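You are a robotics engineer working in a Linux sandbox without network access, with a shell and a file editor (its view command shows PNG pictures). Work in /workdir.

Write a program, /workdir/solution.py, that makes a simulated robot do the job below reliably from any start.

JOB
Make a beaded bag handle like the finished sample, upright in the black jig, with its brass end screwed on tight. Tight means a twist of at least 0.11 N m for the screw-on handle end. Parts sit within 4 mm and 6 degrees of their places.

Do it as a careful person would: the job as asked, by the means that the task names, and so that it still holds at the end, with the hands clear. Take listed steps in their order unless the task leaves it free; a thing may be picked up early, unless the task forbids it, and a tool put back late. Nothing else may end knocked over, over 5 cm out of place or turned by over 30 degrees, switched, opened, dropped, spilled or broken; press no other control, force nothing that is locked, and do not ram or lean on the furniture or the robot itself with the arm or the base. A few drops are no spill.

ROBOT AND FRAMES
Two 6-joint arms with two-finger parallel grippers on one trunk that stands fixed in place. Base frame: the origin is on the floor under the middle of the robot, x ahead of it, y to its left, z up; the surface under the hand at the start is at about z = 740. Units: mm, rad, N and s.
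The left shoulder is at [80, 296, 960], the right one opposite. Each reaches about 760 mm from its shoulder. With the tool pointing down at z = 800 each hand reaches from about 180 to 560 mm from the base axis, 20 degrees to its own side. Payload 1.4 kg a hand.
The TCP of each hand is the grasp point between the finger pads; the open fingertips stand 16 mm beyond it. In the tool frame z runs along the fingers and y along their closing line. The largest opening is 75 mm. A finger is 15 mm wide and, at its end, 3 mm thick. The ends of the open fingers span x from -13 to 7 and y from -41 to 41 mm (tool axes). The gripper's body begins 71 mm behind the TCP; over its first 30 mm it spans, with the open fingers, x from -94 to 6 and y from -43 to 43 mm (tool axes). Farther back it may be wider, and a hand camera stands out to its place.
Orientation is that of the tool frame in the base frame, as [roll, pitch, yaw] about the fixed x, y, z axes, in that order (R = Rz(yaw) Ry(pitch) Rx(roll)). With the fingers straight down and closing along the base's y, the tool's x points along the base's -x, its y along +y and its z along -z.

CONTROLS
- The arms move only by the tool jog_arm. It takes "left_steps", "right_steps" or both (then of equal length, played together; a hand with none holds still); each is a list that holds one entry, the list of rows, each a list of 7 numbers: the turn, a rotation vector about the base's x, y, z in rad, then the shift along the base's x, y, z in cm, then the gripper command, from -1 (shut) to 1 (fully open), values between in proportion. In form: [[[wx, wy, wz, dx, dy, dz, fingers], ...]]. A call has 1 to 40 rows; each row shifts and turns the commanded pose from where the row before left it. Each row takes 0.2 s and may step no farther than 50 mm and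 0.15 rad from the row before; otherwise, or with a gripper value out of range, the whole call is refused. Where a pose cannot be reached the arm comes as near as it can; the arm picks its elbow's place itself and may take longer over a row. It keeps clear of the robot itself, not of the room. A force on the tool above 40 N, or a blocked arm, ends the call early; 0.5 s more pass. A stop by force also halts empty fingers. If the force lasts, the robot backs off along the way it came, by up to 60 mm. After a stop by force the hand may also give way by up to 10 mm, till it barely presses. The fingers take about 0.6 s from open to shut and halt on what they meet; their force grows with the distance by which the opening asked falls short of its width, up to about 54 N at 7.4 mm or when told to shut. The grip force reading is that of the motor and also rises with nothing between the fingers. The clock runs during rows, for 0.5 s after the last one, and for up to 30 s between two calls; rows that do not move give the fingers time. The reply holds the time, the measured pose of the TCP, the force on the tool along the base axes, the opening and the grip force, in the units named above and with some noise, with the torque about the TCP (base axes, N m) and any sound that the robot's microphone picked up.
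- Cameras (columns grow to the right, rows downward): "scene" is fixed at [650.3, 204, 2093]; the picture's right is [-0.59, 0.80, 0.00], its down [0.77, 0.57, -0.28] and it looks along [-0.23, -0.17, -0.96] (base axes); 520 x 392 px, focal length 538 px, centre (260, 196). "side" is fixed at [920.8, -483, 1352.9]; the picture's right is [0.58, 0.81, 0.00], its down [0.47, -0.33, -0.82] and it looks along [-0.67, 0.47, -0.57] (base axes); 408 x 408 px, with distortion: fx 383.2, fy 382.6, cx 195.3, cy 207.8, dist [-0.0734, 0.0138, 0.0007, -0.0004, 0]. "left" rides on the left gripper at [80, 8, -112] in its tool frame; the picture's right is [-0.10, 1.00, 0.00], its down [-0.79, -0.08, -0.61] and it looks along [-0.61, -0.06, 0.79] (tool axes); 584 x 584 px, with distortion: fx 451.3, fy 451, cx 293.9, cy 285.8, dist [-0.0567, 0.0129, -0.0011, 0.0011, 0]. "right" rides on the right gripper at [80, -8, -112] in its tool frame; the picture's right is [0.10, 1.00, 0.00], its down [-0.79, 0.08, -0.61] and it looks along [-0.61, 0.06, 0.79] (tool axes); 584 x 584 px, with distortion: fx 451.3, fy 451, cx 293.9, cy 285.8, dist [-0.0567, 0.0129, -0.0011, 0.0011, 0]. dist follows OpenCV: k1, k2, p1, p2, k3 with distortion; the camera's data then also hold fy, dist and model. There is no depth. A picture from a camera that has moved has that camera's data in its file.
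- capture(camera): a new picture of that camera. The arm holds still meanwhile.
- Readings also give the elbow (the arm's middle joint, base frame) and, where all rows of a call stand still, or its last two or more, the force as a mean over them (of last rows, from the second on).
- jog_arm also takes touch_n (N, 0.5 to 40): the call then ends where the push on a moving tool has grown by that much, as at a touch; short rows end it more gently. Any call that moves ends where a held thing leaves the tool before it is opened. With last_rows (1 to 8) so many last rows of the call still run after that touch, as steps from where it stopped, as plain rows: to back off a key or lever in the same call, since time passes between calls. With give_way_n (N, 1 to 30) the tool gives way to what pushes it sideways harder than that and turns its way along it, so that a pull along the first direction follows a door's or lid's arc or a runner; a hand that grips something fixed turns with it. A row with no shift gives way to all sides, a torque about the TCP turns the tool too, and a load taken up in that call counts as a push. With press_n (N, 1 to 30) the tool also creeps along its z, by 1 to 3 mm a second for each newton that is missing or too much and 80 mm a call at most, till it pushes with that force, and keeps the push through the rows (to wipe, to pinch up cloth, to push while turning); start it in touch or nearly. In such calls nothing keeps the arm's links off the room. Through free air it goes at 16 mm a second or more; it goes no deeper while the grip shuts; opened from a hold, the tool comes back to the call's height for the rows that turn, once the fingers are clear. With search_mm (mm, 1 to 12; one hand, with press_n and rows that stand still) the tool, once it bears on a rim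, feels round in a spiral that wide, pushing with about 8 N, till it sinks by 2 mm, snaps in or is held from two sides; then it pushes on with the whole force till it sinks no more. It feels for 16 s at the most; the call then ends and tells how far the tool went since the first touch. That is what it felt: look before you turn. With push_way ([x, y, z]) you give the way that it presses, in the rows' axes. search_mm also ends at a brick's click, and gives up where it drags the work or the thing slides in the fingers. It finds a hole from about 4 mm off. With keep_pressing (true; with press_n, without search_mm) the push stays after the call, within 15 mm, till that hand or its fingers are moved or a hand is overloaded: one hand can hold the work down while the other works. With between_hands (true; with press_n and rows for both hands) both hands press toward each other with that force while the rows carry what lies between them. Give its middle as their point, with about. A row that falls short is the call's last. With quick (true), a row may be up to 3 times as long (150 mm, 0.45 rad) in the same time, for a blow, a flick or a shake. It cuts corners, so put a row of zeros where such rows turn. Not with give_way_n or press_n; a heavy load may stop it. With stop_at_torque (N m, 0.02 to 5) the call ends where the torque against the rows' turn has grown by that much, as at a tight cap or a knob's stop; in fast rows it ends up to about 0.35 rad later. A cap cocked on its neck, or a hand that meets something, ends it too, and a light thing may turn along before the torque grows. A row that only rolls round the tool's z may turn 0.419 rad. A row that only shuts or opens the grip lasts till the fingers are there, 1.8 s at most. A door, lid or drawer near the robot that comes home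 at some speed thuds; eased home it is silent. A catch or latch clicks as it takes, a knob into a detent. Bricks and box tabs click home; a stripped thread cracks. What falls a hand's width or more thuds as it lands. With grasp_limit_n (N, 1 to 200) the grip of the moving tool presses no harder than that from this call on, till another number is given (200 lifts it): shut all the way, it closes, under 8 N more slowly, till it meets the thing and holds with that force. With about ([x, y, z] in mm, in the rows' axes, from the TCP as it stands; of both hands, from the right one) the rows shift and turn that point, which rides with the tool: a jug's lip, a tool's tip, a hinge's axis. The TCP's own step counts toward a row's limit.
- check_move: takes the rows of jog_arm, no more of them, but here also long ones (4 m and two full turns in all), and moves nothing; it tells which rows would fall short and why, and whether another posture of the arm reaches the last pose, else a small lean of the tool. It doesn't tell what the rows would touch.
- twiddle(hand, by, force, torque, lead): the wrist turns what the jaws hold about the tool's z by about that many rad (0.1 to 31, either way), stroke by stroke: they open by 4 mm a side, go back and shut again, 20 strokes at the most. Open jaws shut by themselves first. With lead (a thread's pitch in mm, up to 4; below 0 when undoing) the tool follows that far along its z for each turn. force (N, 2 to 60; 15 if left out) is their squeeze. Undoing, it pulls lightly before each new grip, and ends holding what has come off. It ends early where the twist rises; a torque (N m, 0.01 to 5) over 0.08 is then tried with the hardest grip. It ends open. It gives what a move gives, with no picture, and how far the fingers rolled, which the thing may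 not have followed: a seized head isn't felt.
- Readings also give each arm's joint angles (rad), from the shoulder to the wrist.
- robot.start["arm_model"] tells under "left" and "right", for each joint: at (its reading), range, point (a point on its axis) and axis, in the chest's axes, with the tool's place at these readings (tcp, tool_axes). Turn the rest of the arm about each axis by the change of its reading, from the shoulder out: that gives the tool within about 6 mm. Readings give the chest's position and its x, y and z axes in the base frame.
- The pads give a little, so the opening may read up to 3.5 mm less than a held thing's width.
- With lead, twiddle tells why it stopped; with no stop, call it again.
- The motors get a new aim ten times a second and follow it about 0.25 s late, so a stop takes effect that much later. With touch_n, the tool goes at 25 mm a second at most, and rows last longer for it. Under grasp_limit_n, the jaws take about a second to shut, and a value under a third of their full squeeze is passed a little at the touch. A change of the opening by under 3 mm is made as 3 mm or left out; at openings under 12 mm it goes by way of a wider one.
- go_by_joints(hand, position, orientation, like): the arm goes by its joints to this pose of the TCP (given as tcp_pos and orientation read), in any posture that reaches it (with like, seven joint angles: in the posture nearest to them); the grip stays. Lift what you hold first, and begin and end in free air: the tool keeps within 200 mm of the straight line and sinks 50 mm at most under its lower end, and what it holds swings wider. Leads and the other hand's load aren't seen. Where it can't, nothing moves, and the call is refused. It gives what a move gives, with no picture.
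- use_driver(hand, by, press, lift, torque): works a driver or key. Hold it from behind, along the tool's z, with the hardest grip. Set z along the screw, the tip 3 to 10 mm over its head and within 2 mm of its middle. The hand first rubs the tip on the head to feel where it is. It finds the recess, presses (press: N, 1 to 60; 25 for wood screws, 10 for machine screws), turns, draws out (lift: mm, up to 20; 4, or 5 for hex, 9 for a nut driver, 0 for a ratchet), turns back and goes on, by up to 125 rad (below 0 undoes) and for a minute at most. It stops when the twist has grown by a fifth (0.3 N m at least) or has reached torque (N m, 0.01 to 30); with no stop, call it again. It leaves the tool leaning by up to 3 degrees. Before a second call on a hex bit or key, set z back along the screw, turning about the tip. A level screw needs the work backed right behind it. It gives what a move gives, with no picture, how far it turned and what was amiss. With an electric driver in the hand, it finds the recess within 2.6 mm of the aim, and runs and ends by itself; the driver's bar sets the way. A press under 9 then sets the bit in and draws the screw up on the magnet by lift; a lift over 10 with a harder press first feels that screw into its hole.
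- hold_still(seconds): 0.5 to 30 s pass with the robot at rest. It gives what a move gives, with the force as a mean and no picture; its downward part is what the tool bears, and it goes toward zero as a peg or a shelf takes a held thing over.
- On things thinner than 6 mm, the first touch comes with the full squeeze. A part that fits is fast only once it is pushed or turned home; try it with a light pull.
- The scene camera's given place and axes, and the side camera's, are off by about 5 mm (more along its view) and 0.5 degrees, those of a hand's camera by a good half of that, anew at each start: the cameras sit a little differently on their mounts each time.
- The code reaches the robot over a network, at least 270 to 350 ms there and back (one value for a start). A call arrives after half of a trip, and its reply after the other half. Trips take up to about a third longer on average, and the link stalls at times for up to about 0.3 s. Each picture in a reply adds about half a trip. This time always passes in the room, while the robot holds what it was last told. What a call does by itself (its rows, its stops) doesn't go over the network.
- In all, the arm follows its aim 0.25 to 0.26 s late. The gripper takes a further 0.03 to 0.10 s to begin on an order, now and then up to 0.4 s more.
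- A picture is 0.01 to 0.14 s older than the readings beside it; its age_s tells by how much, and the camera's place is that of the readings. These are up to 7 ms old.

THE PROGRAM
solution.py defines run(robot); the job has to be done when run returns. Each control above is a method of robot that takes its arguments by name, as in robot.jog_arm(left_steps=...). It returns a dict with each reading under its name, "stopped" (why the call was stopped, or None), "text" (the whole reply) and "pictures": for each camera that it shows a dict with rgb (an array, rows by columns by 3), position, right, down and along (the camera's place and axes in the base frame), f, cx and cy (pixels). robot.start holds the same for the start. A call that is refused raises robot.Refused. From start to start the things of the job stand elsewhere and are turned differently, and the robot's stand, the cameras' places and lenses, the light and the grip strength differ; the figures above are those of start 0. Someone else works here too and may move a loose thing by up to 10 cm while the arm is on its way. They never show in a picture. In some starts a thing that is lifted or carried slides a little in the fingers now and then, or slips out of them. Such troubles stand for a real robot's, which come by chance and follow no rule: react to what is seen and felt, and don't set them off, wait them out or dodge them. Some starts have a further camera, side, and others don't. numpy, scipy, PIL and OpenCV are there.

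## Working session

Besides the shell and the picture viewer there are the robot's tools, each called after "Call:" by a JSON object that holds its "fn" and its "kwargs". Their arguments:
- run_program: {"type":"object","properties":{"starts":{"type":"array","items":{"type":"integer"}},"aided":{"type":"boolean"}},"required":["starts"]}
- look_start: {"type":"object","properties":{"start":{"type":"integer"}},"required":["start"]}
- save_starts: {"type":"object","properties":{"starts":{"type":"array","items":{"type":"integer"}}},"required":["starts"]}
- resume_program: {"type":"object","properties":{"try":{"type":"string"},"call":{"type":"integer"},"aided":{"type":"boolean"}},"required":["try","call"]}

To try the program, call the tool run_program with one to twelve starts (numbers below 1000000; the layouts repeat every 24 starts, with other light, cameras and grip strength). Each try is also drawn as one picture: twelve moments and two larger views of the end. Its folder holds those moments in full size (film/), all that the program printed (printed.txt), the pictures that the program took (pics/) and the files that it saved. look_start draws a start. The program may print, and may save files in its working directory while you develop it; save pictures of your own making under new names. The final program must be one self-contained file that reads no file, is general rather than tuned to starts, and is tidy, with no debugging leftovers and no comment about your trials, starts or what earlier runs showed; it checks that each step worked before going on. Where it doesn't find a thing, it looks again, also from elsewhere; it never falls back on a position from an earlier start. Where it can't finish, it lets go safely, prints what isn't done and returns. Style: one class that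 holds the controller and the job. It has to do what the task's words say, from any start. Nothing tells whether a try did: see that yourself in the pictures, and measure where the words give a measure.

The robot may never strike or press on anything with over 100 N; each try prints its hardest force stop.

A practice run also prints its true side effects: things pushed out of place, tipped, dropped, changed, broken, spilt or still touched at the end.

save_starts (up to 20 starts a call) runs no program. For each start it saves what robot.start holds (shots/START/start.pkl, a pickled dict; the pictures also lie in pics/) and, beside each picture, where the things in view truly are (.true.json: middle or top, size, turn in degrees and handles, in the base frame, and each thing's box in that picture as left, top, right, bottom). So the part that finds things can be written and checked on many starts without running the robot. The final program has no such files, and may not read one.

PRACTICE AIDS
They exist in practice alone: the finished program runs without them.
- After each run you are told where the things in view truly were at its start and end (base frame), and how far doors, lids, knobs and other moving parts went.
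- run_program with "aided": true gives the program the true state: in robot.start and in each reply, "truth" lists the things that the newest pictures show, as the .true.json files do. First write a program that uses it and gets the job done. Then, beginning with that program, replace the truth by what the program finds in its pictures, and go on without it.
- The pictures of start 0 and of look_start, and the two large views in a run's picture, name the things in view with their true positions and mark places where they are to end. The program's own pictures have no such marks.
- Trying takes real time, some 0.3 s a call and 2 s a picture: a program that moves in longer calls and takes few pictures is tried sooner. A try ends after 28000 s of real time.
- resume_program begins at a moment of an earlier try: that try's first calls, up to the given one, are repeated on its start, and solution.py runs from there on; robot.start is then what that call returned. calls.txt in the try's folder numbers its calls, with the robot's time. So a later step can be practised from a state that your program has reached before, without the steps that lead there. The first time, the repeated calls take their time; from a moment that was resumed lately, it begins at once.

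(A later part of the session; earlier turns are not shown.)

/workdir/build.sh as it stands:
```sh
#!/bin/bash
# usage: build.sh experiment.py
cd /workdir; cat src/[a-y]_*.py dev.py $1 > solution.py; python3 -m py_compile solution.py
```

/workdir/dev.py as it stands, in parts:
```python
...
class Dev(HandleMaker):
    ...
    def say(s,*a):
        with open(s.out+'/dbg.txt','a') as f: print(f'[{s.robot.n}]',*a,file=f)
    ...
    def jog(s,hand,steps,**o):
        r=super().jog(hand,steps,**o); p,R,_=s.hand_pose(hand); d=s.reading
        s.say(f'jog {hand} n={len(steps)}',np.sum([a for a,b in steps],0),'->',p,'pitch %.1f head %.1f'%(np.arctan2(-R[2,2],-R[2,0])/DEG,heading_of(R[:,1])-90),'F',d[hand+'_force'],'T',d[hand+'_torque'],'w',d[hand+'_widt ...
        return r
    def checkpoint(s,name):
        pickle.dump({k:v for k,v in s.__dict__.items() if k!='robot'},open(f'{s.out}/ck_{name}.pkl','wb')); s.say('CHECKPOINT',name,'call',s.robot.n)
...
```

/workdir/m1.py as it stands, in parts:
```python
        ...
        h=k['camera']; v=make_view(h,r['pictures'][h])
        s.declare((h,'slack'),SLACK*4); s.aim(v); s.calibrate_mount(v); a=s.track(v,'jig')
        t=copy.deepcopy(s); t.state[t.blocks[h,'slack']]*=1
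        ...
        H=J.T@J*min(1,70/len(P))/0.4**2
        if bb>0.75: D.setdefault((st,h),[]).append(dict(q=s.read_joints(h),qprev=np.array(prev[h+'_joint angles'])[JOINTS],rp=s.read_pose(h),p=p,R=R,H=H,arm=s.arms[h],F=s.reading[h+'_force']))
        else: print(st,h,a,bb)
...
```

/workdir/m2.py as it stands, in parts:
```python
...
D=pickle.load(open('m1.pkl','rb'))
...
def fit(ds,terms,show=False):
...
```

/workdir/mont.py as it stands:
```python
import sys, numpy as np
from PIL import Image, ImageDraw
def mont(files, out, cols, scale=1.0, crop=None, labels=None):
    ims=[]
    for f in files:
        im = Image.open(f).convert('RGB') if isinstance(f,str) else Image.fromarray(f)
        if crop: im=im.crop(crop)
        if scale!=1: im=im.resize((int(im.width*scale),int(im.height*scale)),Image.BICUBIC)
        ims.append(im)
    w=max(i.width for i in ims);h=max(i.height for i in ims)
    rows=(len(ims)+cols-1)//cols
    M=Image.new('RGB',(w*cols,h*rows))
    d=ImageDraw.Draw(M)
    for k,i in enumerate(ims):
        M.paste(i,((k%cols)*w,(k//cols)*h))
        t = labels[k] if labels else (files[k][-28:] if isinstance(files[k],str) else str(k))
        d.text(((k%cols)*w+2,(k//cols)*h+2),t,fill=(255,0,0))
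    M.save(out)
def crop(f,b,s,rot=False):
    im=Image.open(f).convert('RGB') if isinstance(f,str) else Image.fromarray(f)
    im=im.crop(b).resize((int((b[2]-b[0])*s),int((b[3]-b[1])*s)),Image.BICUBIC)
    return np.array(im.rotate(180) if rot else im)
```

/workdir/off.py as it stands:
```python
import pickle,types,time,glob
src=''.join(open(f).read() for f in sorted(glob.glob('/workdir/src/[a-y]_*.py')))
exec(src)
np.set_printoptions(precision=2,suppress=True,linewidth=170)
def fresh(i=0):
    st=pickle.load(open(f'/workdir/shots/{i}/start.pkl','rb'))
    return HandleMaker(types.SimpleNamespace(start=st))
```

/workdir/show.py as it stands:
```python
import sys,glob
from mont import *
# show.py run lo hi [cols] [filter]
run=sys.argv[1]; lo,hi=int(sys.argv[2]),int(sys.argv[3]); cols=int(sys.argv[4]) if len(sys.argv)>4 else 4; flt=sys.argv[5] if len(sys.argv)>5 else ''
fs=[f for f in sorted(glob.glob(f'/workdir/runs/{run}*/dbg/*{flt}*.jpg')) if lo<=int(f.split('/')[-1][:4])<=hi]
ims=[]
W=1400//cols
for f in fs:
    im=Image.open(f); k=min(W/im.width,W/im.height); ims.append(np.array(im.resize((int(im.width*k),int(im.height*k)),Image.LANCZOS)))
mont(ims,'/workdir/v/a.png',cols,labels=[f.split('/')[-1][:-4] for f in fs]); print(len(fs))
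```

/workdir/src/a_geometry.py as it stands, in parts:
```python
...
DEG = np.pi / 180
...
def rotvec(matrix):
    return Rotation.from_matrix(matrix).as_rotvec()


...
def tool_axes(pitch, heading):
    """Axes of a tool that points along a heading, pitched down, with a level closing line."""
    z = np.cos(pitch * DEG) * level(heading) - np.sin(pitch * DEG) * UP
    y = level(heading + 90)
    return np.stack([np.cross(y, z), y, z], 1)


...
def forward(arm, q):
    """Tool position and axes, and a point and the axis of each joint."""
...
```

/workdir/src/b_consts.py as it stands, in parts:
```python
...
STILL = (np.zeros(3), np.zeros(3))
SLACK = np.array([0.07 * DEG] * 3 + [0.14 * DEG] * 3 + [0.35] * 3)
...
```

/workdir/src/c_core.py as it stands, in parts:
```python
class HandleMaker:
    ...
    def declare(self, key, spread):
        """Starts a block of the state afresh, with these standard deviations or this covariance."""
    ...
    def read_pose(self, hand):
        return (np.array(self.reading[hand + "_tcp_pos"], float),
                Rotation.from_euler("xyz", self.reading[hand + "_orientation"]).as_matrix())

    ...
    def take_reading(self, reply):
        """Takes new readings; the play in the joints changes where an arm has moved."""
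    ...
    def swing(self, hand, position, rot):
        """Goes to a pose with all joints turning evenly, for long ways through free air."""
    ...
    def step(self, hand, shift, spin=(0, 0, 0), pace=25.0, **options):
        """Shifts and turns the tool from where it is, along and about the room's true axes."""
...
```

```bash
cd /workdir && cat > t.py <<'E'
from m2 import *
for k in [(9,'right'),(17,'left')]:
  print(k)
  for d in D[k]:
    R=d['rp'][1]; q=d['q']; 
    p0,R0,pts,ax=forward(d['arm'],q)
    e=np.r_[d['p']-d['rp'][0],rotvec(d['R']@R.T)]
    J=np.vstack([np.cross(ax,p0-pts).T,ax.T])
    print(np.round(q/DEG).astype(int),'dp',e[:3].round(1),'drot(tool)',(e[3:]@R/DEG).round(1),'dq',(np.linalg.solve(J,e)/DEG).round(1),np.sign(q-d['qprev']).astype(int))
E
python3 t.py
```

```text
(9, 'right')
[ 41  50  57  57 107  46] dp [ 2.8 -9.7 -2.9] drot(tool) [4.3 0.1 2. ] dq [-0.3  2.6 -4.3  4.9  2.8  2.7] [ 1  1 -1  1  1  1]
[ 37  39  81  32 103  23] dp [-0.1 -7.6 -5. ] drot(tool) [3.4 2.1 1.9] dq [-0.1  2.  -3.1  4.5  2.3  2.6] [-1 -1  1 -1 -1 -1]
[ 36   2 141 -16  96   5] dp [  1.   -8.  -10.3] drot(tool) [2.5 3.2 2.5] dq [-0.6  1.7 -1.5  3.2  1.8  2.5] [-1 -1  1 -1 -1 -1]
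[ 38  20 121  -5 102  12] dp [ 1.8 -9.9 -7.9] drot(tool) [3.  2.8 2.2] dq [-0.7  1.4 -1.9  3.8  1.9  2.4] [ 1  1 -1  1  1  1]
[ 40  32  87  31 108  28] dp [ 2.4 -9.6 -5.1] drot(tool) [3.7 1.7 1.8] dq [-0.5  1.9 -2.6  4.   2.3  2.4] [ 1  1 -1  1  1  1]
[ 17  50  40  81  73 -63] dp [-5.2 -7.5 -2.6] drot(tool) [-1.8  3.7  4. ] dq [ 0.1  4.4 -7.7  6.8  2.5  3.1] [-1  1 -1  1 -1 -1]
[32 30 82 41 91  2] dp [ -0.2 -10.5  -4.9] drot(tool) [2.5 3.5 3. ] dq [-0.5  2.  -2.9  4.5  2.2  2.5] [ 1 -1  1 -1  1  1]
[ 54  34  72  59 118  63] dp [ 5.4 -9.9 -1.7] drot(tool) [ 4.1 -1.4  1.3] dq [-0.3  1.9 -2.7  4.   3.   2.6] [ 1  1 -1  1  1  1]
[ 10  47  74  43  46 -69] dp [-3.8 -4.6 -6.8] drot(tool) [-1.8  3.4  5.8] dq [ 0.3  2.8 -5.   6.   2.7  3.4] [-1  1  1 -1 -1 -1]
[  1  59  43  79  51 -92] dp [-5.5 -3.  -3.1] drot(tool) [-3.   2.5  5.4] dq [ 0.5  5.1 -9.6  7.9  2.5  3.7] [-1  1 -1  1  1 -1]
[  5  14 141 -19  51 -63] dp [ -0.1  -6.4 -12.2] drot(tool) [-1.6  3.2  5.8] dq [-0.3  1.9 -2.7  4.8  1.9  3.2] [ 1 -1  1 -1 -1  1]
[ 13  51  39  81  68 -70] dp [-2.5 -7.9 -1.8] drot(tool) [-1.5  3.1  4.3] dq [-0.1  4.7 -8.7  6.7  2.4  3.2] [ 1  1 -1  1  1 -1]
[ 17  40  85  32  57 -50] dp [-2.7 -8.2 -6.6] drot(tool) [-0.7  4.1  5.2] dq [-0.1  2.3 -4.1  5.6  2.7  3.1] [ 1 -1  1 -1 -1  1]
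[ 14  33  94  27  56 -49] dp [-3.2 -5.7 -7.4] drot(tool) [-0.8  3.9  5.1] dq [ 0.1  2.2 -3.6  5.2  2.4  3.1] [-1 -1  1 -1 -1  1]
[ 20  38  94  12  58 -38] dp [-0.9 -8.  -9.5] drot(tool) [0.  4.1 5.2] dq [-0.3  2.  -3.5  5.4  2.3  2.9] [ 1  1 -1 -1  1  1]
[37 40 51 73 96 24] dp [ 0.5 -8.9 -2.6] drot(tool) [4.  1.7 2.6] dq [-0.1  2.5 -3.8  4.5  2.9  2.9] [ 1  1 -1  1  1  1]
[ 15  49  54  68  65 -69] dp [-4.3 -6.8 -3.2] drot(tool) [-2.3  3.5  4.5] dq [ 0.1  4.  -7.1  6.8  2.5  3.1] [-1  1  1 -1 -1 -1]
[ 37  27 106  17  98  14] dp [  0.7 -10.2  -4.9] drot(tool) [3.3 2.8 2.6] dq [-0.5  1.6 -2.4  4.3  2.2  2.6] [ 1 -1  1 -1  1  1]
[  2  18 132 -10  43 -67] dp [ -0.2  -2.9 -12.3] drot(tool) [-1.8  2.9  6. ] dq [ 0.3  2.1 -3.   4.7  2.2  3.3] [-1 -1  1 -1 -1 -1]
[ 40  31  80  47 100  64] dp [ 3.6 -8.9 -5.1] drot(tool) [ 4.4 -1.3  2.4] dq [-0.1  2.1 -3.   4.4  3.   2.9] [ 1  1 -1  1  1  1]
[ 24  34  64  68  81 -32] dp [-4.  -7.3 -2. ] drot(tool) [0.6 4.  3.3] dq [ 0.1  2.1 -3.2  4.1  2.6  3. ] [-1  1 -1  1 -1 -1]
[37 30 77 46 98 17] dp [ 0.3 -8.7 -3.9] drot(tool) [3.5 2.4 2.4] dq [-0.2  2.  -3.   4.3  2.5  2.7] [ 1 -1  1 -1  1  1]
[ 26  68  30  73  76 -56] dp [ -7.4 -10.7  -2. ] drot(tool) [-1.1  4.   3.8] dq [ 0.1  3.3 -6.3  6.3  2.8  3.1] [-1  1 -1  1 -1 -1]
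[ 25  67  26  74  72 -56] dp [-14.6 -13.8 -11.8] drot(tool) [-1.8  4.6  4.2] dq [ 0.1 -0.7  3.3  1.7  2.7  3. ] [-1 -1 -1  1 -1  1]
[ 41  17  87  50 101  23] dp [13.7  0.8 18.6] drot(tool) [ 2.  -2.1  3.1] dq [-0.4  1.3 -5.4  2.9  2.5  2.6] [ 1 -1  1 -1  1  1]
[ 64  53  56  71 135  88] dp [ 8.8 -8.9  0.1] drot(tool) [ 2.2 -3.2  0.6] dq [-0.4  1.8 -2.2  3.   3.3  2.1] [ 1  1 -1  1  1  1]
[19 59 51 51 74 55] dp [-0.2 -2.9 -6.5] drot(tool) [ 4.5 -0.3  3.9] dq [ 0.4  3.5 -6.4  6.5  2.9  3.3] [-1  1 -1 -1 -1 -1]
[ 29  44  78  32  83 -13] dp [-1.5 -9.6 -5.5] drot(tool) [1.8 4.  3.6] dq [-0.3  2.1 -3.4  4.9  2.5  2.9] [ 1 -1  1 -1  1 -1]
[  8  39  78  51  58 -68] dp [-4.7 -5.9 -3.5] drot(tool) [-2.1  3.5  5. ] dq [ 0.2  2.7 -4.7  5.7  2.5  3.1] [-1 -1 -1  1 -1 -1]
[  5  10 133  -3  50 -37] dp [ -1.1  -3.9 -10.3] drot(tool) [-0.3  3.5  5.5] dq [-0.1  2.2 -2.7  4.3  1.9  3. ] [-1 -1  1 -1 -1  1]
[ 43  28 103  19 109  29] dp [  2.5 -10.4  -4.7] drot(tool) [3.7 1.5 1.7] dq [-0.5  1.5 -2.   3.6  2.3  2.3] [ 1  1 -1  1  1  1]
[ 31  29 103   8  87  -4] dp [-0.9 -7.1 -8.6] drot(tool) [2.1 3.7 3.1] dq [-0.2  1.8 -2.7  4.5  2.2  2.8] [-1  1 -1 -1 -1 -1]
[ 10  30  81  56  67 -60] dp [-4.6 -6.  -2.5] drot(tool) [-1.7  3.7  4.4] dq [ 0.1  2.6 -4.1  5.   2.4  3.1] [-1  1 -1  1 -1 -1]
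[25 33 85 34 78 15] dp [-0.5 -7.3 -5.4] drot(tool) [3.4 2.6 3.9] dq [-0.2  2.  -3.2  4.8  2.5  3. ] [ 1  1  1 -1  1  1]
[ 67  41  88  41 142  78] dp [ 8.3 -9.8 -0.3] drot(tool) [ 2.6 -2.8  0.2] dq [-0.5  1.2 -1.   2.2  3.2  1.8] [1 1 1 1 1 1]
[ 52  48  44  78 118  69] dp [ 4.  -7.7 -1.6] drot(tool) [ 3.7 -1.9  1.3] dq [ 0.   3.2 -5.3  5.2  3.1  2.8] [-1  1 -1  1 -1 -1]
(17, 'left')
[ 34   3 144 -19  88  93] dp [  4.4   9.7 -14. ] drot(tool) [-4.  -0.6 -1.6] dq [-1.9  1.8 -1.5  3.7 -1.1  0.3] [ 1 -1  1 -1 -1  1]
[  7  26 116   1  43 -44] dp [-1.3  5.6 -6.9] drot(tool) [ 2.2  1.4 -4.7] dq [-1.1  2.4 -3.6  6.  -1.3  0.6] [-1  1 -1  1 -1 -1]
[32 57 46 59 90  0] dp [-1.8 13.4 -3.2] drot(tool) [-0.   3.8 -1.9] dq [-1.3  3.  -5.4  6.2 -0.4  0.6] [ 1  1 -1  1  1  1]
[  6  42  69  59  52 -74] dp [-3.4  5.3 -2.4] drot(tool) [ 2.9  0.2 -4.3] dq [-0.8  3.5 -5.7  6.5 -0.7  1. ] [-1 -1  1  1 -1 -1]
[ 22  47  72  36  60 -48] dp [-1.6 11.7 -5.6] drot(tool) [ 2.5  2.1 -3.9] dq [-1.4  2.8 -4.9  6.6 -0.7  0.6] [ 1  1  1 -1  1  1]
[ 41   5 136  -7  96  77] dp [  3.7  11.8 -12.3] drot(tool) [-4.1  0.7 -1.2] dq [-2.1  1.6 -1.5  3.9 -1.3  0.2] [ 1 -1  1 -1  1  1]
[ 47  43  58  63 113  -6] dp [ 1.3 15.  -3.1] drot(tool) [ 0.2  3.5 -0.3] dq [-1.4  1.3 -1.9  3.8 -0.3  0.3] [ 1  1 -1  1  1 -1]
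[ 27  63  37  64  72 -42] dp [-4.2 11.9 -2.6] drot(tool) [ 2.4  2.6 -3. ] dq [-1.1  4.3 -8.2  7.9 -0.4  0.8] [-1  1 -1  1 -1 -1]
[17 45 77 32 62 24] dp [-1.3  6.2 -3.7] drot(tool) [-1.3  3.2 -3.7] dq [-0.8  2.7 -4.6  6.3 -0.4  1. ] [-1 -1  1 -1 -1  1]
[ 27  -1 144 -13  79  86] dp [  3.9   8.6 -12.1] drot(tool) [-4.   0.1 -2.6] dq [-1.9  2.1 -2.   4.2 -1.3  0.6] [ 1 -1  1 -1  1  1]
[ 11  39  62  68  66 -66] dp [-4.4  6.3 -1.6] drot(tool) [ 3.3  0.9 -3.5] dq [-0.9  3.4 -5.7  6.3 -0.6  1. ] [-1  1 -1  1 -1 -1]
[ 16  23 127 -21  58 -23] dp [  0.9   8.9 -11.4] drot(tool) [ 1.7  2.9 -4.1] dq [-1.8  2.1 -3.1  5.6 -1.8  0.6] [ 1 -1  1 -1 -1  1]
[ 38  11 123  10 100 -13] dp [-0.2 13.7 -8.3] drot(tool) [ 0.9  3.8 -1.1] dq [-2.1  1.3 -1.4  3.8 -1.2  0. ] [ 1 -1 -1  1  1  1]
[ 54  43  85  29 128 -43] dp [ 6.3 15.9 -6.7] drot(tool) [2.1 2.2 0.9] dq [-1.9  0.8 -0.6  2.3 -0.8 -0.7] [ 1  1 -1  1  1 -1]
[ 43  20  91  41 106  26] dp [-1.1 11.5 -7.3] drot(tool) [-1.6  3.3 -0.4] dq [-1.3  1.4 -1.4  3.5 -0.6  0.3] [-1 -1  1  1 -1  1]
[ 10  23  92  48  65 -54] dp [-4.2  6.2 -2.2] drot(tool) [ 3.   1.6 -3.5] dq [-1.1  2.6 -3.9  5.4 -0.7  0.8] [-1  1  1  1 -1 -1]
[ 58  52  56  66 136  83] dp [ 7.5 15.  -4.9] drot(tool) [-3.3  0.4  1.1] dq [-1.7  1.8 -2.5  3.7 -0.2 -0.1] [ 1  1 -1  1  1  1]
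[34 56 52 55 95 17] dp [-2.  11.1 -3.4] drot(tool) [-1.2  3.6 -1.3] dq [-1.   2.7 -4.7  5.7 -0.2  0.7] [-1  1 -1 -1 -1 -1]
[ 30  51  50  63  85 -16] dp [-3.1 10.6 -2.4] drot(tool) [ 1.   3.6 -2.2] dq [-1.   3.1 -5.4  6.2 -0.3  0.9] [-1 -1 -1  1 -1 -1]
[ 39  29 102  15 105  20] dp [-0.3 12.8 -9. ] drot(tool) [-1.3  3.5 -0.6] dq [-1.5  1.3 -1.5  3.7 -0.8  0.4] [ 1 -1  1 -1  1  1]
[ 30  42  70  43  84 -12] dp [-2.8 10.6 -5. ] drot(tool) [ 0.7  3.8 -2.1] dq [-1.1  2.3 -3.7  5.4 -0.4  0.8] [-1  1 -1  1 -1 -1]
[ 24  10 114  26  80 -16] dp [-4.   9.4 -5.7] drot(tool) [ 1.1  3.6 -2.4] dq [-1.4  1.8 -2.1  4.4 -0.8  0.5] [-1 -1  1 -1 -1 -1]
[  4  54  66  55  40 -83] dp [-1.8  4.8 -1.2] drot(tool) [ 2.5 -0.2 -4.8] dq [-0.7  3.9 -7.1  7.8 -0.5  0.8] [-1  1 -1  1 -1 -1]
[ 24  12 115  18  78 -16] dp [-2.8 10.7 -7.3] drot(tool) [ 1.   3.6 -2.7] dq [-1.6  1.8 -2.1  4.4 -0.9  0.6] [ 1 -1  1 -1  1  1]
[ 11  38  85  34  45 -60] dp [-2.1  6.3 -4.5] drot(tool) [ 2.5  1.1 -4.7] dq [-0.9  2.9 -4.8  6.5 -0.7  0.9] [-1  1 -1  1 -1 -1]
[25 56 53 52 83 58] dp [-0.3 10.1 -4.7] drot(tool) [-3.5  1.9 -2.5] dq [-1.   3.6 -6.5  7.  -0.1  1. ] [ 1  1 -1  1  1  1]
[ 28  43  46  72  82 -23] dp [-3.3 11.6 -4.2] drot(tool) [ 1.4  3.4 -2.6] dq [-1.2  3.1 -4.9  5.8 -0.4  0.8] [ 1 -1 -1  1 -1 -1]
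[ 27  16 136 -21  80  -9] dp [ -1.3   9.4 -12.1] drot(tool) [ 0.7  3.8 -2.4] dq [-1.7  1.6 -1.8  4.4 -1.4  0.6] [-1 -1  1 -1 -1  1]
[ 30  58  31  72  84 -18] dp [-8.5 14.5 -8.6] drot(tool) [ 1.4  4.6 -2.3] dq [-1.   3.6 -5.7  7.  -0.2  0.8] [ 1  1 -1  1  1 -1]
[ 26  34  66  62  82 -24] dp [-5.3 10.4 -5.1] drot(tool) [ 1.8  3.9 -2.4] dq [-1.1  2.6 -3.6  5.5 -0.4  0.7] [-1 -1  1 -1 -1 -1]
[ 13  16 135 -16  59 -27] dp [-2.1  6.4 -9.8] drot(tool) [ 1.7  2.8 -3.9] dq [-1.4  2.  -2.6  5.1 -1.2  0.8] [-1 -1  1 -1 -1 -1]
[ 19  19 135 -25  70  64] dp [  3.7   7.3 -10. ] drot(tool) [-3.5  1.7 -3.4] dq [-1.5  1.8 -2.9  5.6 -1.1  1. ] [ 1  1 -1 -1  1  1]
[ 42  49  48  67 108  49] dp [ 0.5 13.  -5. ] drot(tool) [-2.9  2.3 -0.6] dq [-1.2  2.4 -3.7  4.8 -0.1  0.6] [ 1  1 -1  1  1 -1]
[ 38  52  55  59 101 -56] dp [-0.9 12.5 -4.1] drot(tool) [ 3.2  2.2 -1. ] dq [-1.1  2.8 -4.8  5.8 -0.3  0.7] [-1  1  1 -1 -1 -1]
[ 14  30  87  44  64 -52] dp [-3.7  7.1 -3.4] drot(tool) [ 2.8  2.  -3.7] dq [-1.   2.7 -4.2  5.8 -0.5  1. ] [-1 -1  1 -1 -1  1]
[30 42 60 56 94 57] dp [-0.3 10.5 -6. ] drot(tool) [-3.4  1.9 -1.6] dq [-1.1  2.8 -4.3  5.4 -0.1  0.9] [ 1  1 -1  1  1  1]
```

```bash
cd /workdir && python3 - <<'E'
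c=open('m1.py').read()
c=c.replace("        s.declare((h,'slack'),SLACK*4)","""        Rr=v.rot@s.mounts[h][1].T; pr=v.position-Rr@s.mounts[h][0]; dd=pr-s.read_pose(h)[0]
        if np.linalg.norm(dd)>0.5: print(st,h,'moved',dd)
        s.reading=dict(s.reading); s.reading[h+'_tcp_pos']=pr; s.reading[h+'_orientation']=Rotation.from_matrix(Rr).as_euler('xyz')
        s.declare((h,'slack'),SLACK*4)""").replace("if bb>0.75:","if bb>0.75 and np.linalg.norm(dd)<1:")
open('m1.py','w').write(c)
E
python3 m1.py; cat > t.py <<'E'
from m2 import *
base=['off','sag','shift','back']
for k,ds in D.items(): print(k,len(ds)); print(fit(ds,base,True))
for extra in (['tool'],['toolrot'],['baserot'],['gain'],['gsign'],['sin'],['pts'],['axs']):
    print(extra,np.array([fit(ds,base+extra) for ds in D.values()]))
E
python3 t.py
```

```text
9 left moved [-0.15  1.27 -1.13]
9 left 0.9731182795698925 0.9731182795698925
9 left moved [-0.5   0.7  -0.15]
9 left moved [ 0.32  1.47 -0.84]
9 left 0.9775280898876404 0.9775280898876404
9 left moved [-0.09  1.31 -0.56]
9 left 0.966542750929368 0.9664179104477612
9 left moved [-0.83  0.19 -0.54]
9 left 0.973568281938326 0.973568281938326
9 left moved [ 0.    1.4  -0.09]
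9 left 0.97 0.9666666666666667
9 left moved [ 0.08  1.44 -0.48]
9 left 0.9717514124293786 0.9717514124293786
9 left moved [-0.28  1.03 -1.22]
9 left 0.9719626168224299 0.9766355140186916
9 left moved [-0.61  0.72 -0.73]
9 left 1.0 1.0
9 left moved [-0.25  1.23 -0.61]
9 left 0.9568345323741008 0.960431654676259
9 left moved [-0.4   0.31 -0.51]
9 left moved [-0.05  1.37 -0.26]
9 left 0.9933333333333333 0.9933333333333333
9 left moved [-0.83 -1.17 -0.95]
9 left 0.985 0.975
9 left moved [-0.66  0.25 -0.29]
9 left moved [-0.22  1.1  -0.33]
9 left 0.9494163424124513 0.9571984435797666
9 left moved [-0.75  0.05 -0.65]
9 left moved [-0.64  0.93 -0.27]
9 left 0.910394265232975 0.9139784946236559
9 left moved [-0.43  1.25 -0.68]
9 left 0.9938650306748467 0.9938650306748467
9 left moved [ 0.06  1.67 -0.99]
9 left 0.9553072625698324 0.9550561797752809
9 left moved [-0.34  1.01 -0.61]
9 left 1.0 1.0
9 left moved [-0.11  1.34 -1.  ]
9 left 0.9222222222222223 0.9230769230769231
9 left moved [-0.43  1.02 -0.15]
9 left 0.9717741935483871 0.9717741935483871
9 left moved [-0.49  0.61 -0.84]
9 left 0.9641025641025641 0.958974358974359
9 left moved [-0.04  0.83 -0.07]
9 left moved [-0.43  1.   -0.5 ]
9 left 0.97 0.965
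9 left moved [-0.37  1.1  -0.59]
9 left 0.9608938547486033 0.9553072625698324
9 left moved [ 0.05  1.45 -0.11]
9 left 0.9715189873417721 0.9715189873417721
9 left moved [-0.08  1.41 -0.71]
9 left 0.9831460674157303 0.9831460674157303
9 left moved [ 0.03 -0.6  -0.11]
9 right moved [ 0.51 -0.11 -1.03]
9 right 0.9080882352941176 0.9117647058823529
9 right moved [ 0.09 -0.33 -0.99]
9 right 0.927797833935018 0.9350180505415162
9 right moved [ 1.04  0.06 -1.4 ]
9 right 0.9719101123595506 0.9831460674157303
9 right moved [ 0.84 -0.36 -1.02]
9 right 0.9154929577464789 0.9248826291079812
9 right moved [ 0.74 -0.26 -1.19]
9 right 0.9073359073359073 0.918918918918919
9 right moved [ 2.12 -0.53 -0.59]
9 right 0.9679144385026738 0.9679144385026738
9 right moved [ 0.82 -0.71 -0.92]
9 right 0.9517543859649122 0.9559471365638766
9 right moved [-0.05  0.33 -0.9 ]
9 right moved [ 1.61  0.11 -1.35]
9 right 0.9393939393939394 0.9595959595959596
9 right moved [ 1.96 -0.02 -0.93]
9 right 0.9673202614379085 0.974025974025974
9 right moved [ 2.17 -0.27 -0.77]
9 right 0.8827586206896552 0.8896551724137931
9 right moved [3.59 0.08 1.68]
9 right 0.9666666666666667 0.9777777777777777
9 right moved [ 1.59 -0.05 -0.8 ]
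9 right 0.9627906976744186 0.958139534883721
9 right moved [ 1.48 -0.25 -1.05]
9 right 0.9844559585492227 0.9845360824742269
9 right moved [ 1.49 -0.3  -1.06]
9 right 0.9921568627450981 0.9921568627450981
9 right moved [ 0.22 -0.23 -0.76]
9 right moved [ 2.   -0.33 -1.05]
9 right 0.923469387755102 0.9238578680203046
9 right moved [ 0.56 -0.17 -0.58]
9 right moved [ 2.17 -0.07 -0.77]
9 right 0.8918918918918919 0.8986486486486487
9 right moved [-0.09  0.65 -0.72]
9 right moved [ 1.45 -0.53 -0.58]
9 right 0.87 0.9191919191919192
9 right moved [3.28 0.7  1.35]
9 right 0.9563636363636364 0.9552238805970149
9 right moved [-1.73 -1.17 -6.03]
9 right 0.9283154121863799 0.9605734767025089
9 right moved [ 0.14 -0.33 -1.27]
9 right 0.0 0.9556650246305419
9 right moved [ 0.1   0.71 -1.47]
9 right 0.9823529411764705 0.9824561403508771
9 right moved [-0.19  0.98 -0.5 ]
9 right 0.9774193548387097 0.9839743589743589
9 right moved [ 1.03 -0.78 -0.83]
9 right 0.9884615384615385 0.9884615384615385
9 right moved [ 1.78 -0.15 -0.94]
9 right 0.9461077844311377 0.9580838323353293
9 right moved [ 1.59 -0.23 -1.26]
9 right 0.9605263157894737 0.9605263157894737
9 right moved [ 0.41 -0.1  -0.82]
9 right moved [ 0.85 -0.26 -0.81]
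9 right 0.9420849420849421 0.9459459459459459
9 right moved [ 1.95 -0.19 -0.67]
9 right 0.95 0.94375
9 right moved [ 0.07 -0.08 -0.88]
9 right moved [ 0.31  0.29 -1.  ]
9 right 0.9573170731707317 0.9573170731707317
9 right moved [-0.13  0.53 -0.92]
9 right 0.9585492227979274 0.9533678756476683
9 left [-0.49 -0.1  -0.04  1.66 -0.97 -0.2 ] [0.   0.19 0.04 1.06 0.1  0.  ] [4.67 1.9  0.75] [-0.91  2.1  -1.16 -0.15 -0.2   0.52]
9 right [ 0.3   1.1  -1.2   3.71  2.6   3.32] [ 0.    0.03 -0.19  0.86 -1.8  -0.  ] [ 5.39 -0.67  1.76] [ 5.51 -0.97 -1.37 -0.11  0.12  0.07]
2 left moved [0.31 0.02 0.48]
2 left moved [-0.52  1.01 -1.11]
2 left 0.8152173913043478 0.8108108108108109
2 left moved [-0.71  0.33 -0.23]
2 left moved [-0.48  1.42 -0.76]
2 left 0.9608938547486033 0.9608938547486033
2 left moved [-0.57  1.46 -0.74]
2 left 0.9473684210526315 0.9508196721311475
2 left moved [-0.32 -0.75  0.07]
2 left moved [-0.27  0.7  -0.59]
2 left moved [-0.33  1.38 -0.4 ]
2 left 0.926605504587156 0.9298780487804879
2 left moved [-0.35  1.64 -0.34]
2 left 0.9662921348314607 0.9662921348314607
2 left moved [-0.84  1.07 -1.07]
2 left 0.8809523809523809 0.8862559241706162
2 left moved [-0.77  0.59 -0.76]
2 left 0.9943502824858758 0.9943502824858758
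2 left moved [-0.46  0.97 -0.79]
2 left 0.9892857142857143 0.9892857142857143
2 left moved [-0.49 -0.41 -0.59]
2 left moved [-0.44  1.07 -0.51]
2 left 0.9933333333333333 0.9933333333333333
2 left moved [ 0.32 -1.3  -0.28]
2 left 0.9402985074626866 0.9353233830845771
2 left moved [0.17 0.71 0.22]
2 left moved [-0.83  0.72 -0.11]
2 left 0.932806324110672 0.924901185770751
2 left moved [-0.6  -0.38 -0.56]
2 left moved [-0.37  0.6  -0.35]
2 left moved [-0.84  0.75 -0.29]
2 left 0.9876543209876543 0.9876543209876543
2 left moved [-0.3   1.73 -0.93]
2 left 0.9096045197740112 0.903954802259887
2 left moved [-0.73  0.76 -0.78]
2 left 0.9944444444444445 0.9944444444444445
2 left moved [-0.41  1.43 -0.84]
2 left 0.9437229437229437 0.9482758620689655
2 left moved [-0.06 -0.86  0.52]
2 left 0.9758064516129032 0.9731182795698925
2 left moved [-0.41  0.74 -0.47]
2 left moved [-0.72  0.51 -0.83]
2 left 0.968421052631579 0.9631578947368421
2 left moved [0.45 0.01 1.56]
2 left 0.9273927392739274 0.9306930693069307
2 left moved [-1.64  1.37 -2.08]
2 left 0.92 0.925
2 left moved [-0.8   0.61 -1.18]
2 left 0.8901734104046243 0.8786127167630058
2 left moved [-0.16 -0.34 -0.34]
2 left moved [-0.39  1.18 -0.16]
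2 left 0.9113924050632911 0.9145569620253164
2 left moved [-0.58  1.09 -0.7 ]
2 left 0.9943820224719101 0.9943502824858758
2 left moved [-0.04 -0.75 -0.06]
2 right moved [ 0.25 -0.37 -0.4 ]
2 right moved [ 0.57 -0.35 -0.81]
2 right 0.9398907103825137 0.9395604395604396
2 right moved [ 0.41 -0.55 -0.29]
2 right moved [2.27 0.17 0.  ]
2 right 0.934010152284264 0.9390862944162437
2 right moved [ 0.81 -0.55 -0.26]
2 right 0.9576271186440678 0.9533898305084746
2 right moved [-0.37  0.42 -0.21]
2 right moved [1.92 0.4  0.02]
2 right 0.9688888888888889 0.96
2 right moved [ 1.94  0.24 -0.41]
2 right 0.937888198757764 0.937888198757764
2 right moved [ 2.1   0.   -0.12]
2 right 0.9078947368421053 0.9144736842105263
2 right moved [ 1.94 -0.28 -0.04]
2 right 0.9459459459459459 0.9405405405405406
2 right moved [ 1.87 -0.3  -0.3 ]
2 right 0.9424778761061947 0.9424778761061947
2 right moved [ 1.81 -0.21 -0.36]
2 right 0.9607843137254902 0.9656862745098039
2 right moved [ 1.8  -0.47 -0.31]
2 right 0.9589552238805971 0.9626865671641791
2 right moved [ 0.4  -0.35 -0.08]
2 right moved [ 2.31 -0.17 -0.37]
2 right 0.90625 0.90625
2 right moved [ 0.35 -0.52 -0.24]
2 right moved [ 2.03 -0.61  0.05]
2 right 0.8987341772151899 0.9113924050632911
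2 right moved [-0.41  0.25 -0.41]
2 right moved [ 1.11 -0.24  0.12]
2 right 0.8181818181818182 0.8181818181818182
2 right moved [2.61 0.43 1.01]
2 right 0.8867313915857605 0.9039735099337748
2 right moved [ 1.81 -0.2  -0.08]
2 right 0.8913043478260869 0.9252336448598131
2 right moved [ 0.35 -0.41 -0.21]
2 right moved [-0.58  0.49 -0.8 ]
2 right 0.9647058823529412 0.9647058823529412
2 right moved [-0.46  0.83 -0.23]
2 right moved [ 1.27 -0.7  -0.33]
2 right 0.9888059701492538 0.9925373134328358
2 right moved [ 2.25 -0.29 -0.41]
2 right 0.9479768786127167 0.9421965317919075
2 right moved [ 1.53 -0.17 -0.74]
2 right 0.9433962264150944 0.949685534591195
2 right moved [-0.84  1.13 -0.74]
2 right 0.9547511312217195 0.9502262443438914
2 right moved [ 0.76 -0.17 -0.51]
2 right moved [ 1.91 -0.25  0.05]
2 right 0.9030303030303031 0.9030303030303031
2 right moved [ 0.25 -0.3  -0.48]
2 right moved [ 0.03  0.11 -0.6 ]
2 right moved [-0.53  0.27 -0.22]
2 left [-0.78  0.61 -0.57  3.17 -1.5  -0.64] [ 0.    0.07  0.05  0.76 -0.9  -0.  ] [8.21 2.08 0.06] [ 0.72  1.91  1.4   0.2   0.01 -0.14]
2 right [-0.85  0.98 -0.86  2.68 -1.76  0.1 ] [ 0.   -0.01 -0.1   0.79 -1.53 -0.  ] [ 3.7  -3.05  0.48] [-1.25 -1.98 -0.66  0.15 -0.01 -0.14]
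17 left moved [-0.82 -0.49 -0.5 ]
17 left 0.9716981132075472 0.976303317535545
17 left moved [ 0.34  0.33 -0.52]
17 left moved [-0.24  0.26 -0.38]
17 left moved [ 0.71  0.1  -0.32]
17 left moved [ 0.23  0.07 -0.45]
17 left moved [-0.67 -0.05 -0.68]
17 left moved [0.   0.08 0.95]
17 left moved [ 1.11 -0.5   1.13]
17 left 0.963076923076923 0.963076923076923
17 left moved [-0.3  -0.02 -0.57]
17 left moved [-1.   -0.55 -0.45]
17 left 0.9792746113989638 0.9792746113989638
17 left moved [ 0.17  0.17 -0.85]
17 left moved [-0.19 -0.45 -0.1 ]
17 left moved [-0.53 -0.22 -0.45]
17 left moved [ 0.21 -0.4  -0.23]
17 left moved [-0.46 -0.16 -0.98]
17 left 0.9855769230769231 0.9808612440191388
17 left moved [-1.12 -1.23 -0.35]
17 left 0.970954356846473 0.966804979253112
17 left moved [ 0.75  0.08 -0.49]
17 left moved [-0.13  0.05 -0.57]
17 left moved [ 0.38 -0.09 -0.38]
17 left moved [-0.72 -0.34 -0.55]
17 left moved [-0.31 -0.01 -0.59]
17 left moved [-2.7   0.4  -3.19]
17 left 0.9457627118644067 0.9491525423728814
17 left moved [-1.91  0.56 -2.68]
17 left 0.9798994974874372 0.9748743718592965
17 left moved [ 0.22 -0.22 -0.58]
17 left moved [-0.41 -0.3  -0.5 ]
17 left moved [-0.52 -0.57 -0.24]
17 left moved [-0.05 -0.5  -0.23]
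17 left moved [-0.32 -0.32 -0.65]
17 right moved [ 0.74 -0.51 -0.1 ]
17 right moved [-0.57 -0.08 -0.17]
17 right moved [-0.34 -0.43 -0.15]
17 right moved [-0.15 -0.59 -0.21]
17 right moved [-0.48 -1.18 -0.28]
17 right 0.958974358974359 0.958974358974359
17 right moved [-0.49 -0.59 -0.  ]
17 right moved [-0.27 -2.41 -0.44]
17 right 0.9855769230769231 0.9855769230769231
17 right moved [-0.54 -1.32  0.15]
17 right 0.9625 0.975
17 right moved [-0.62 -1.06 -0.42]
17 right 0.9477124183006536 0.9477124183006536
17 right moved [-0.52 -1.43 -0.49]
17 right 0.9567567567567568 0.9567567567567568
17 right moved [-0.9  -1.21 -0.01]
17 right 0.9912663755458515 0.9912663755458515
17 right moved [-0.58 -1.11 -0.13]
17 right 0.9854368932038835 0.9854368932038835
17 right moved [-0.61 -1.01  0.24]
17 right 0.9919678714859438 0.9919678714859438
17 right moved [-0.64 -1.34  0.5 ]
17 right 0.9611650485436893 0.9611650485436893
17 right moved [-0.71 -0.97 -0.44]
17 right 0.9551282051282052 0.9487179487179487
17 right moved [0.9  0.06 0.31]
17 right moved [-0.3  -0.63 -0.06]
17 right moved [-0.77 -1.39 -0.18]
17 right 0.9488054607508533 0.9488054607508533
17 right moved [-0.52 -0.86  0.59]
17 right 0.9525423728813559 0.9559322033898305
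17 right moved [-0.33 -0.38 -0.08]
17 right moved [ 0.57  0.1  -0.22]
17 right moved [0.93 0.5  0.9 ]
17 right 0.9758620689655172 0.9724137931034482
17 right moved [-0.3  -0.76  0.17]
17 right moved [-0.61 -1.04  0.4 ]
17 right 0.9595375722543352 0.9710982658959537
17 right moved [-0.39 -0.61 -0.28]
17 right moved [-0.43 -0.68  0.05]
17 right moved [-0.73 -0.73 -0.23]
17 right 1.0 0.993421052631579
17 right moved [-0.16 -0.44  0.2 ]
17 left [-0.4   0.68 -0.73  3.88 -0.19  1.45] [ 0.   -0.   -0.02  0.94 -1.24 -0.  ] [9.16 2.93 0.16] [-2.5   4.26 -1.7   0.15 -0.3   0.22]
17 right [ 0.52 -0.69 -0.08 -1.82  1.06  1.73] [ 0.    0.34 -0.01  0.91 -0.12 -0.  ] [-8.82 -2.44  0.04] [ 3.27  1.97 -3.11 -0.01 -0.15 -0.11]
(9, 'left') 13
{'off': array([-0.67, -0.57,  0.16,  1.55, -1.12, -0.45]), 'sag': array([0.  , 0.31, 0.14, 2.06, 2.59, 0.  ]), 'shift': array([ 4.93,  0.38, -0.3 ]), 'back': array([-0.1 , -0.02, -0.03, -0.  ,  0.02, -0.01])} rms [0.5  0.46 0.39 0.1  0.15 0.1 ]
5.220377552115561
(9, 'right') 7
{'off': array([ 0.28,  2.07, -0.42,  3.12,  2.42,  3.  ]), 'sag': array([-0.  , -0.81,  0.15, -0.75, -0.69,  0.  ]), 'shift': array([ 7.78, -0.29,  4.82]), 'back': array([ 0.03, -0.03, -0.03, -0.02,  0.27,  0.33])} rms [0.4  0.4  0.51 0.14 0.15 0.09]
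6.153318778086954
(2, 'left') 14
{'off': array([-1.12,  0.66, -0.4 ,  3.14, -1.73, -1.03]), 'sag': array([-0.  , -0.18,  0.46, -0.15,  0.49,  0.  ]), 'shift': array([ 8.28, -0.24, -0.24]), 'back': array([-0.11,  0.01,  0.03, -0.  ,  0.  , -0.01])} rms [0.64 0.6  0.59 0.15 0.18 0.13]
7.885672214848329
(2, 'right') 15
{'off': array([-1.07, -0.06,  0.59,  2.33, -1.89, -0.27]), 'sag': array([ 0.  ,  0.05, -0.43,  0.83,  0.86,  0.  ]), 'shift': array([ 5.64,  0.06, -1.65]), 'back': array([-0.13, -0.03,  0.01,  0.03, -0.01, -0.01])} rms [0.57 0.56 1.05 0.17 0.33 0.12]
14.048743904114046
(17, 'left') 29
{'off': array([-0.31, -0.09, -0.09,  3.64, -0.37,  1.48]), 'sag': array([-0.  ,  0.2 ,  0.03,  1.62, -0.57, -0.  ]), 'shift': array([12.35,  3.3 ,  0.01]), 'back': array([-0.11, -0.02,  0.  ,  0.01,  0.01, -0.  ])} rms [0.82 0.71 0.56 0.17 0.22 0.13]
14.398974411870771
(17, 'right') 21
{'off': array([ 0.1 ,  1.26, -1.21, -2.09,  0.81,  1.27]), 'sag': array([ 0.  , -0.17,  0.17,  0.94,  0.63, -0.  ]), 'shift': array([-14.53,  -2.26,   4.25]), 'back': array([-0.1 ,  0.01,  0.03,  0.03, -0.  ,  0.01])} rms [0.58 0.7  0.68 0.1  0.15 0.11]
7.7983481152769185
['tool'] [ 5.09  3.55  7.79 10.1  12.18  4.95]
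['toolrot'] [ 5.16  2.55  6.78 12.08 13.58  5.99]
['baserot'] [3.89 5.46 3.31 9.59 7.56 4.94]
['gain'] [ 5.01  5.88  6.9  13.02 13.11  6.94]
['gsign'] [ 5.17  5.66  7.87 13.51 13.79  7.64]
['sin'] [ 4.25  5.29  6.32  9.08 12.3   6.78]
['pts'] [4.38 3.44 4.99 7.04 9.53 3.31]
['axs'] [3.22 1.18 1.55 4.62 5.44 3.11]
```

```bash
cd /workdir && sed -i 's/if np.linalg.norm(dd)>0.5: print(st,h,.moved.,dd)/pass/; s/np.linalg.norm(dd)<1:/np.linalg.norm(dd)<2.6 and a>0:/' m1.py && python3 m1.py >/dev/null; cat > t.py <<'E'
from m2 import *
base=['off','sag','shift','back']
for extra in ([],['tool'],['toolrot'],['baserot'],['gain'],['gsign'],['sin'],['pts'],['axs'],['baserot','tool'],['baserot','tool','toolrot'],['axs','tool'],['axs','pts']):
    print(extra,np.array([fit(ds,base+extra) for ds in D.values()]))
np.set_printoptions(precision=1,linewidth=250)
for k,ds in D.items(): print(k,len(ds)); print(fit(ds,base+['baserot','tool'],True))
E
python3 t.py
```

```text
[] [11.87 12.8  24.21 33.81 18.55 13.8 ]
['tool'] [ 9.5   8.47 21.15 27.39 16.04  6.96]
['toolrot'] [ 8.44  8.63 17.74 32.8  18.4   8.88]
['baserot'] [ 8.6  10.05 12.1  27.86 11.9   7.59]
['gain'] [11.21  9.09 22.39 28.95 17.49 13.31]
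['gsign'] [10.81 12.54 23.53 33.15 18.1  13.59]
['sin'] [ 8.54  8.08 16.97 26.92 16.42 12.62]
['pts'] [ 6.31  6.79 12.88 18.15 13.3   4.87]
['axs'] [ 4.7   5.55  8.23 17.31  9.74  4.38]
['baserot', 'tool'] [ 5.75  4.74  8.66 16.01  9.81  3.76]
['baserot', 'tool', 'toolrot'] [ 5.42  4.55  8.38 15.89  9.18  3.7 ]
['axs', 'tool'] [ 4.29  3.92  7.75 15.04  8.01  3.69]
['axs', 'pts'] [ 3.89  3.52  6.64 11.74  7.36  3.32]
(9, 'left') 36
{'off': array([-0.4,  0.3, -0. ,  1.7, -1.4, -0. ]), 'sag': array([0. , 0.3, 0.1, 1.3, 2.6, 0. ]), 'shift': array([8.2, 2.1, 5.6]), 'back': array([-0.1, -0. ,  0. ,  0. , -0. , -0. ]), 'baserot': array([ 0. , -0.8]), 'tool': array([-0.2,  0.7, -1. ])} rms [0.3 0.4 0.3 0.1 0.1 0.1]
5.748196944366192
(9, 'right') 32
{'off': array([ 0.6,  1.1, -0.3,  3.5,  2.5,  3.7]), 'sag': array([-0. ,  0.2, -0.1,  1. ,  1.6, -0. ]), 'shift': array([14.1, -0.1,  8.2]), 'back': array([-0.1, -0. ,  0. ,  0. , -0. , -0. ]), 'baserot': array([ 0.3, -1. ]), 'tool': array([-0.7,  0.8, -2.9])} rms [0.4 0.4 0.4 0.1 0.1 0.1]
4.737891045164568
(2, 'left') 35
{'off': array([-0.6,  0.8, -0.6,  3.4, -2.1, -0.2]), 'sag': array([-0. ,  0.4,  0.1,  2. ,  3.1, -0. ]), 'shift': array([14.3,  3.5,  7.5]), 'back': array([-0.1, -0. ,  0. ,  0. , -0. , -0. ]), 'baserot': array([ 0.1, -1.3]), 'tool': array([-0.1,  0.8, -0.1])} rms [0.5 0.4 0.3 0.1 0.1 0.1]
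8.663439215754781
(2, 'right') 35
{'off': array([-0.5,  1.1, -0.8,  2.7, -2.2,  0.7]), 'sag': array([ 0. ,  0.5, -0.4,  3.1,  1.6, -0. ]), 'shift': array([10.5, -6.9,  7.8]), 'back': array([-0.2, -0. ,  0. ,  0.1, -0. , -0. ]), 'baserot': array([-0. , -1.2]), 'tool': array([-0.3,  1.8, -0.7])} rms [0.7 0.6 0.5 0.1 0.2 0.1]
16.005507560102334
(17, 'left') 34
{'off': array([-0.1,  1.3, -0.5,  3.8, -0.5,  1.8]), 'sag': array([ 0. ,  0.2,  0.1,  2. ,  2.7, -0. ]), 'shift': array([17.2,  3.7, 11.5]), 'back': array([-0.1, -0. ,  0. ,  0. , -0. , -0. ]), 'baserot': array([-0.3, -1.4]), 'tool': array([ 0.5, -0.3, -0.6])} rms [0.6 0.4 0.4 0.1 0.1 0.1]
9.808480193292965
(17, 'right') 36
{'off': array([ 0.3,  0.8, -0.7, -2. ,  0.7,  1.7]), 'sag': array([ 0. ,  0.2, -0.1,  1.5,  2.1, -0. ]), 'shift': array([-9.7, -1.7,  7.6]), 'back': array([-0.1, -0. ,  0. ,  0. , -0. , -0. ]), 'baserot': array([-0. , -0.7]), 'tool': array([ 0.6, -0.9, -0.7])} rms [0.4 0.5 0.4 0.1 0.1 0.1]
3.7635631167195456
```

```bash
cd /workdir
cat > x4.py <<'E'
def experiment(s):
    def trace(h,label,n=4):
        p=[s.read_pose(h)[0]]; t=[s.reading['time_s']]
        for i in range(n):
            s.take_reading(s.robot.hold_still(seconds=0.5)); p.append(s.read_pose(h)[0]); t.append(s.reading['time_s'])
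        s.say(label,*np.round(np.diff(p,axis=0),1),np.diff(t))
    h='left'
    s.swing('right',np.array([330,-300,980.]),tool_axes(70,0))
    for p,pitch,hd in (([450,100,900],47,-10),([550,0,990],47,-31),([480,250,800],47,-5),([550,0,990],47,-31)):
        s.swing(h,np.array(p,float),tool_axes(pitch,hd)); trace(h,'swing')
    for d in ([0,0,-20],[2,0,0],[0,2,0],[-1,0,0],[0,-1,0],[0,0,-5],[0,0,-5],[0,0,5],[5,0,0],[0,5,0],[0,0,-30],[0,0,30]):
        p=s.read_pose(h)[0]; s.step(h,np.array(d,float)); s.say(d,s.read_pose(h)[0]-p); trace(h,'step',2)
    s.say(s.reading['text'])
    p=s.read_pose(h)[0]
    for d in ([0,0,-20],[10,0,0],[0,10,0],[0,0,20]):
        s.jog(h,[(np.array(d,float),np.zeros(3))]+[STILL]*5);  s.say(d,s.read_pose(h)[0]-p); trace(h,'still5',2); p=s.read_pose(h)[0]
E
./build.sh x4.py
```

```text
(no output)
```

Call:
{"fn": "run_program", "kwargs": {"starts": [9]}}

```text
start 9: the program ran to its end; ended at 108 s after 69 calls; force stops 0; side effects: none; picture: runs/011_start9/film.png
truly, at the start (base frame, mm): handle rod middle [380.0, -251.0, 766.0], turned -159.0 degrees; small round bead middle [515.0, 281.0, 759.0], turned -59.0 degrees; drum bead middle [407.0, 344.0, 757.0], turned -59.0 degrees; round bead middle [595.0, 264.0, 760.0], turned -59.0 degrees; barrel bead middle [492.0, 203.0, 760.0], turned -59.0 degrees; large round bead middle [538.0, 359.0, 763.0], turned -59.0 degrees; barrel bead middle [459.0, 375.0, 760.0], turned -59.0 degrees; round bead middle [436.0, 297.0, 760.0], turned -59.0 degrees; drum bead middle [543.0, 234.0, 757.0], turned -59.0 degrees; small round bead middle [510.0, 406.0, 759.0], turned -59.0 degrees; screw-on handle end middle [509.0, -168.0, 759.0], turned -82.0 degrees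; rod rest middle [377.0, -244.0, 755.0], turned -69.0 degrees; bicone bead middle [487.0, 328.0, 760.0], turned -59.0 degrees; disc bead middle [464.0, 250.0, 755.0], turned -59.0 degrees; bead board middle [501.0, 304.0, 748.0], turned -59.0 degrees
truly, at the end (base frame, mm): handle rod middle [380.0, -251.0, 766.0], turned -159.0 degrees; small round bead middle [515.0, 281.0, 759.0], turned -59.0 degrees; drum bead middle [407.0, 344.0, 757.0], turned -59.0 degrees; round bead middle [595.0, 264.0, 760.0], turned -59.0 degrees; barrel bead middle [492.0, 203.0, 760.0], turned -59.0 degrees; large round bead middle [538.0, 359.0, 763.0], turned -59.0 degrees; barrel bead middle [459.0, 375.0, 760.0], turned -59.0 degrees; round bead middle [436.0, 297.0, 760.0], turned -59.0 degrees; drum bead middle [543.0, 234.0, 757.0], turned -59.0 degrees; small round bead middle [510.0, 406.0, 759.0], turned -59.0 degrees; screw-on handle end middle [509.0, -168.0, 759.0], turned -82.0 degrees; rod rest middle [377.0, -244.0, 755.0], turned -69.0 degrees; sample handle middle [810.0, -130.0, 874.0], turned -90.0 degrees; disc bead middle [464.0, 250.0, 755.0], turned -59.0 degrees; bead board middle [501.0, 304.0, 748.0], turned -59.0 degrees; bicone bead middle [487.0, 328.0, 760.0], turned -59.0 degrees
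```

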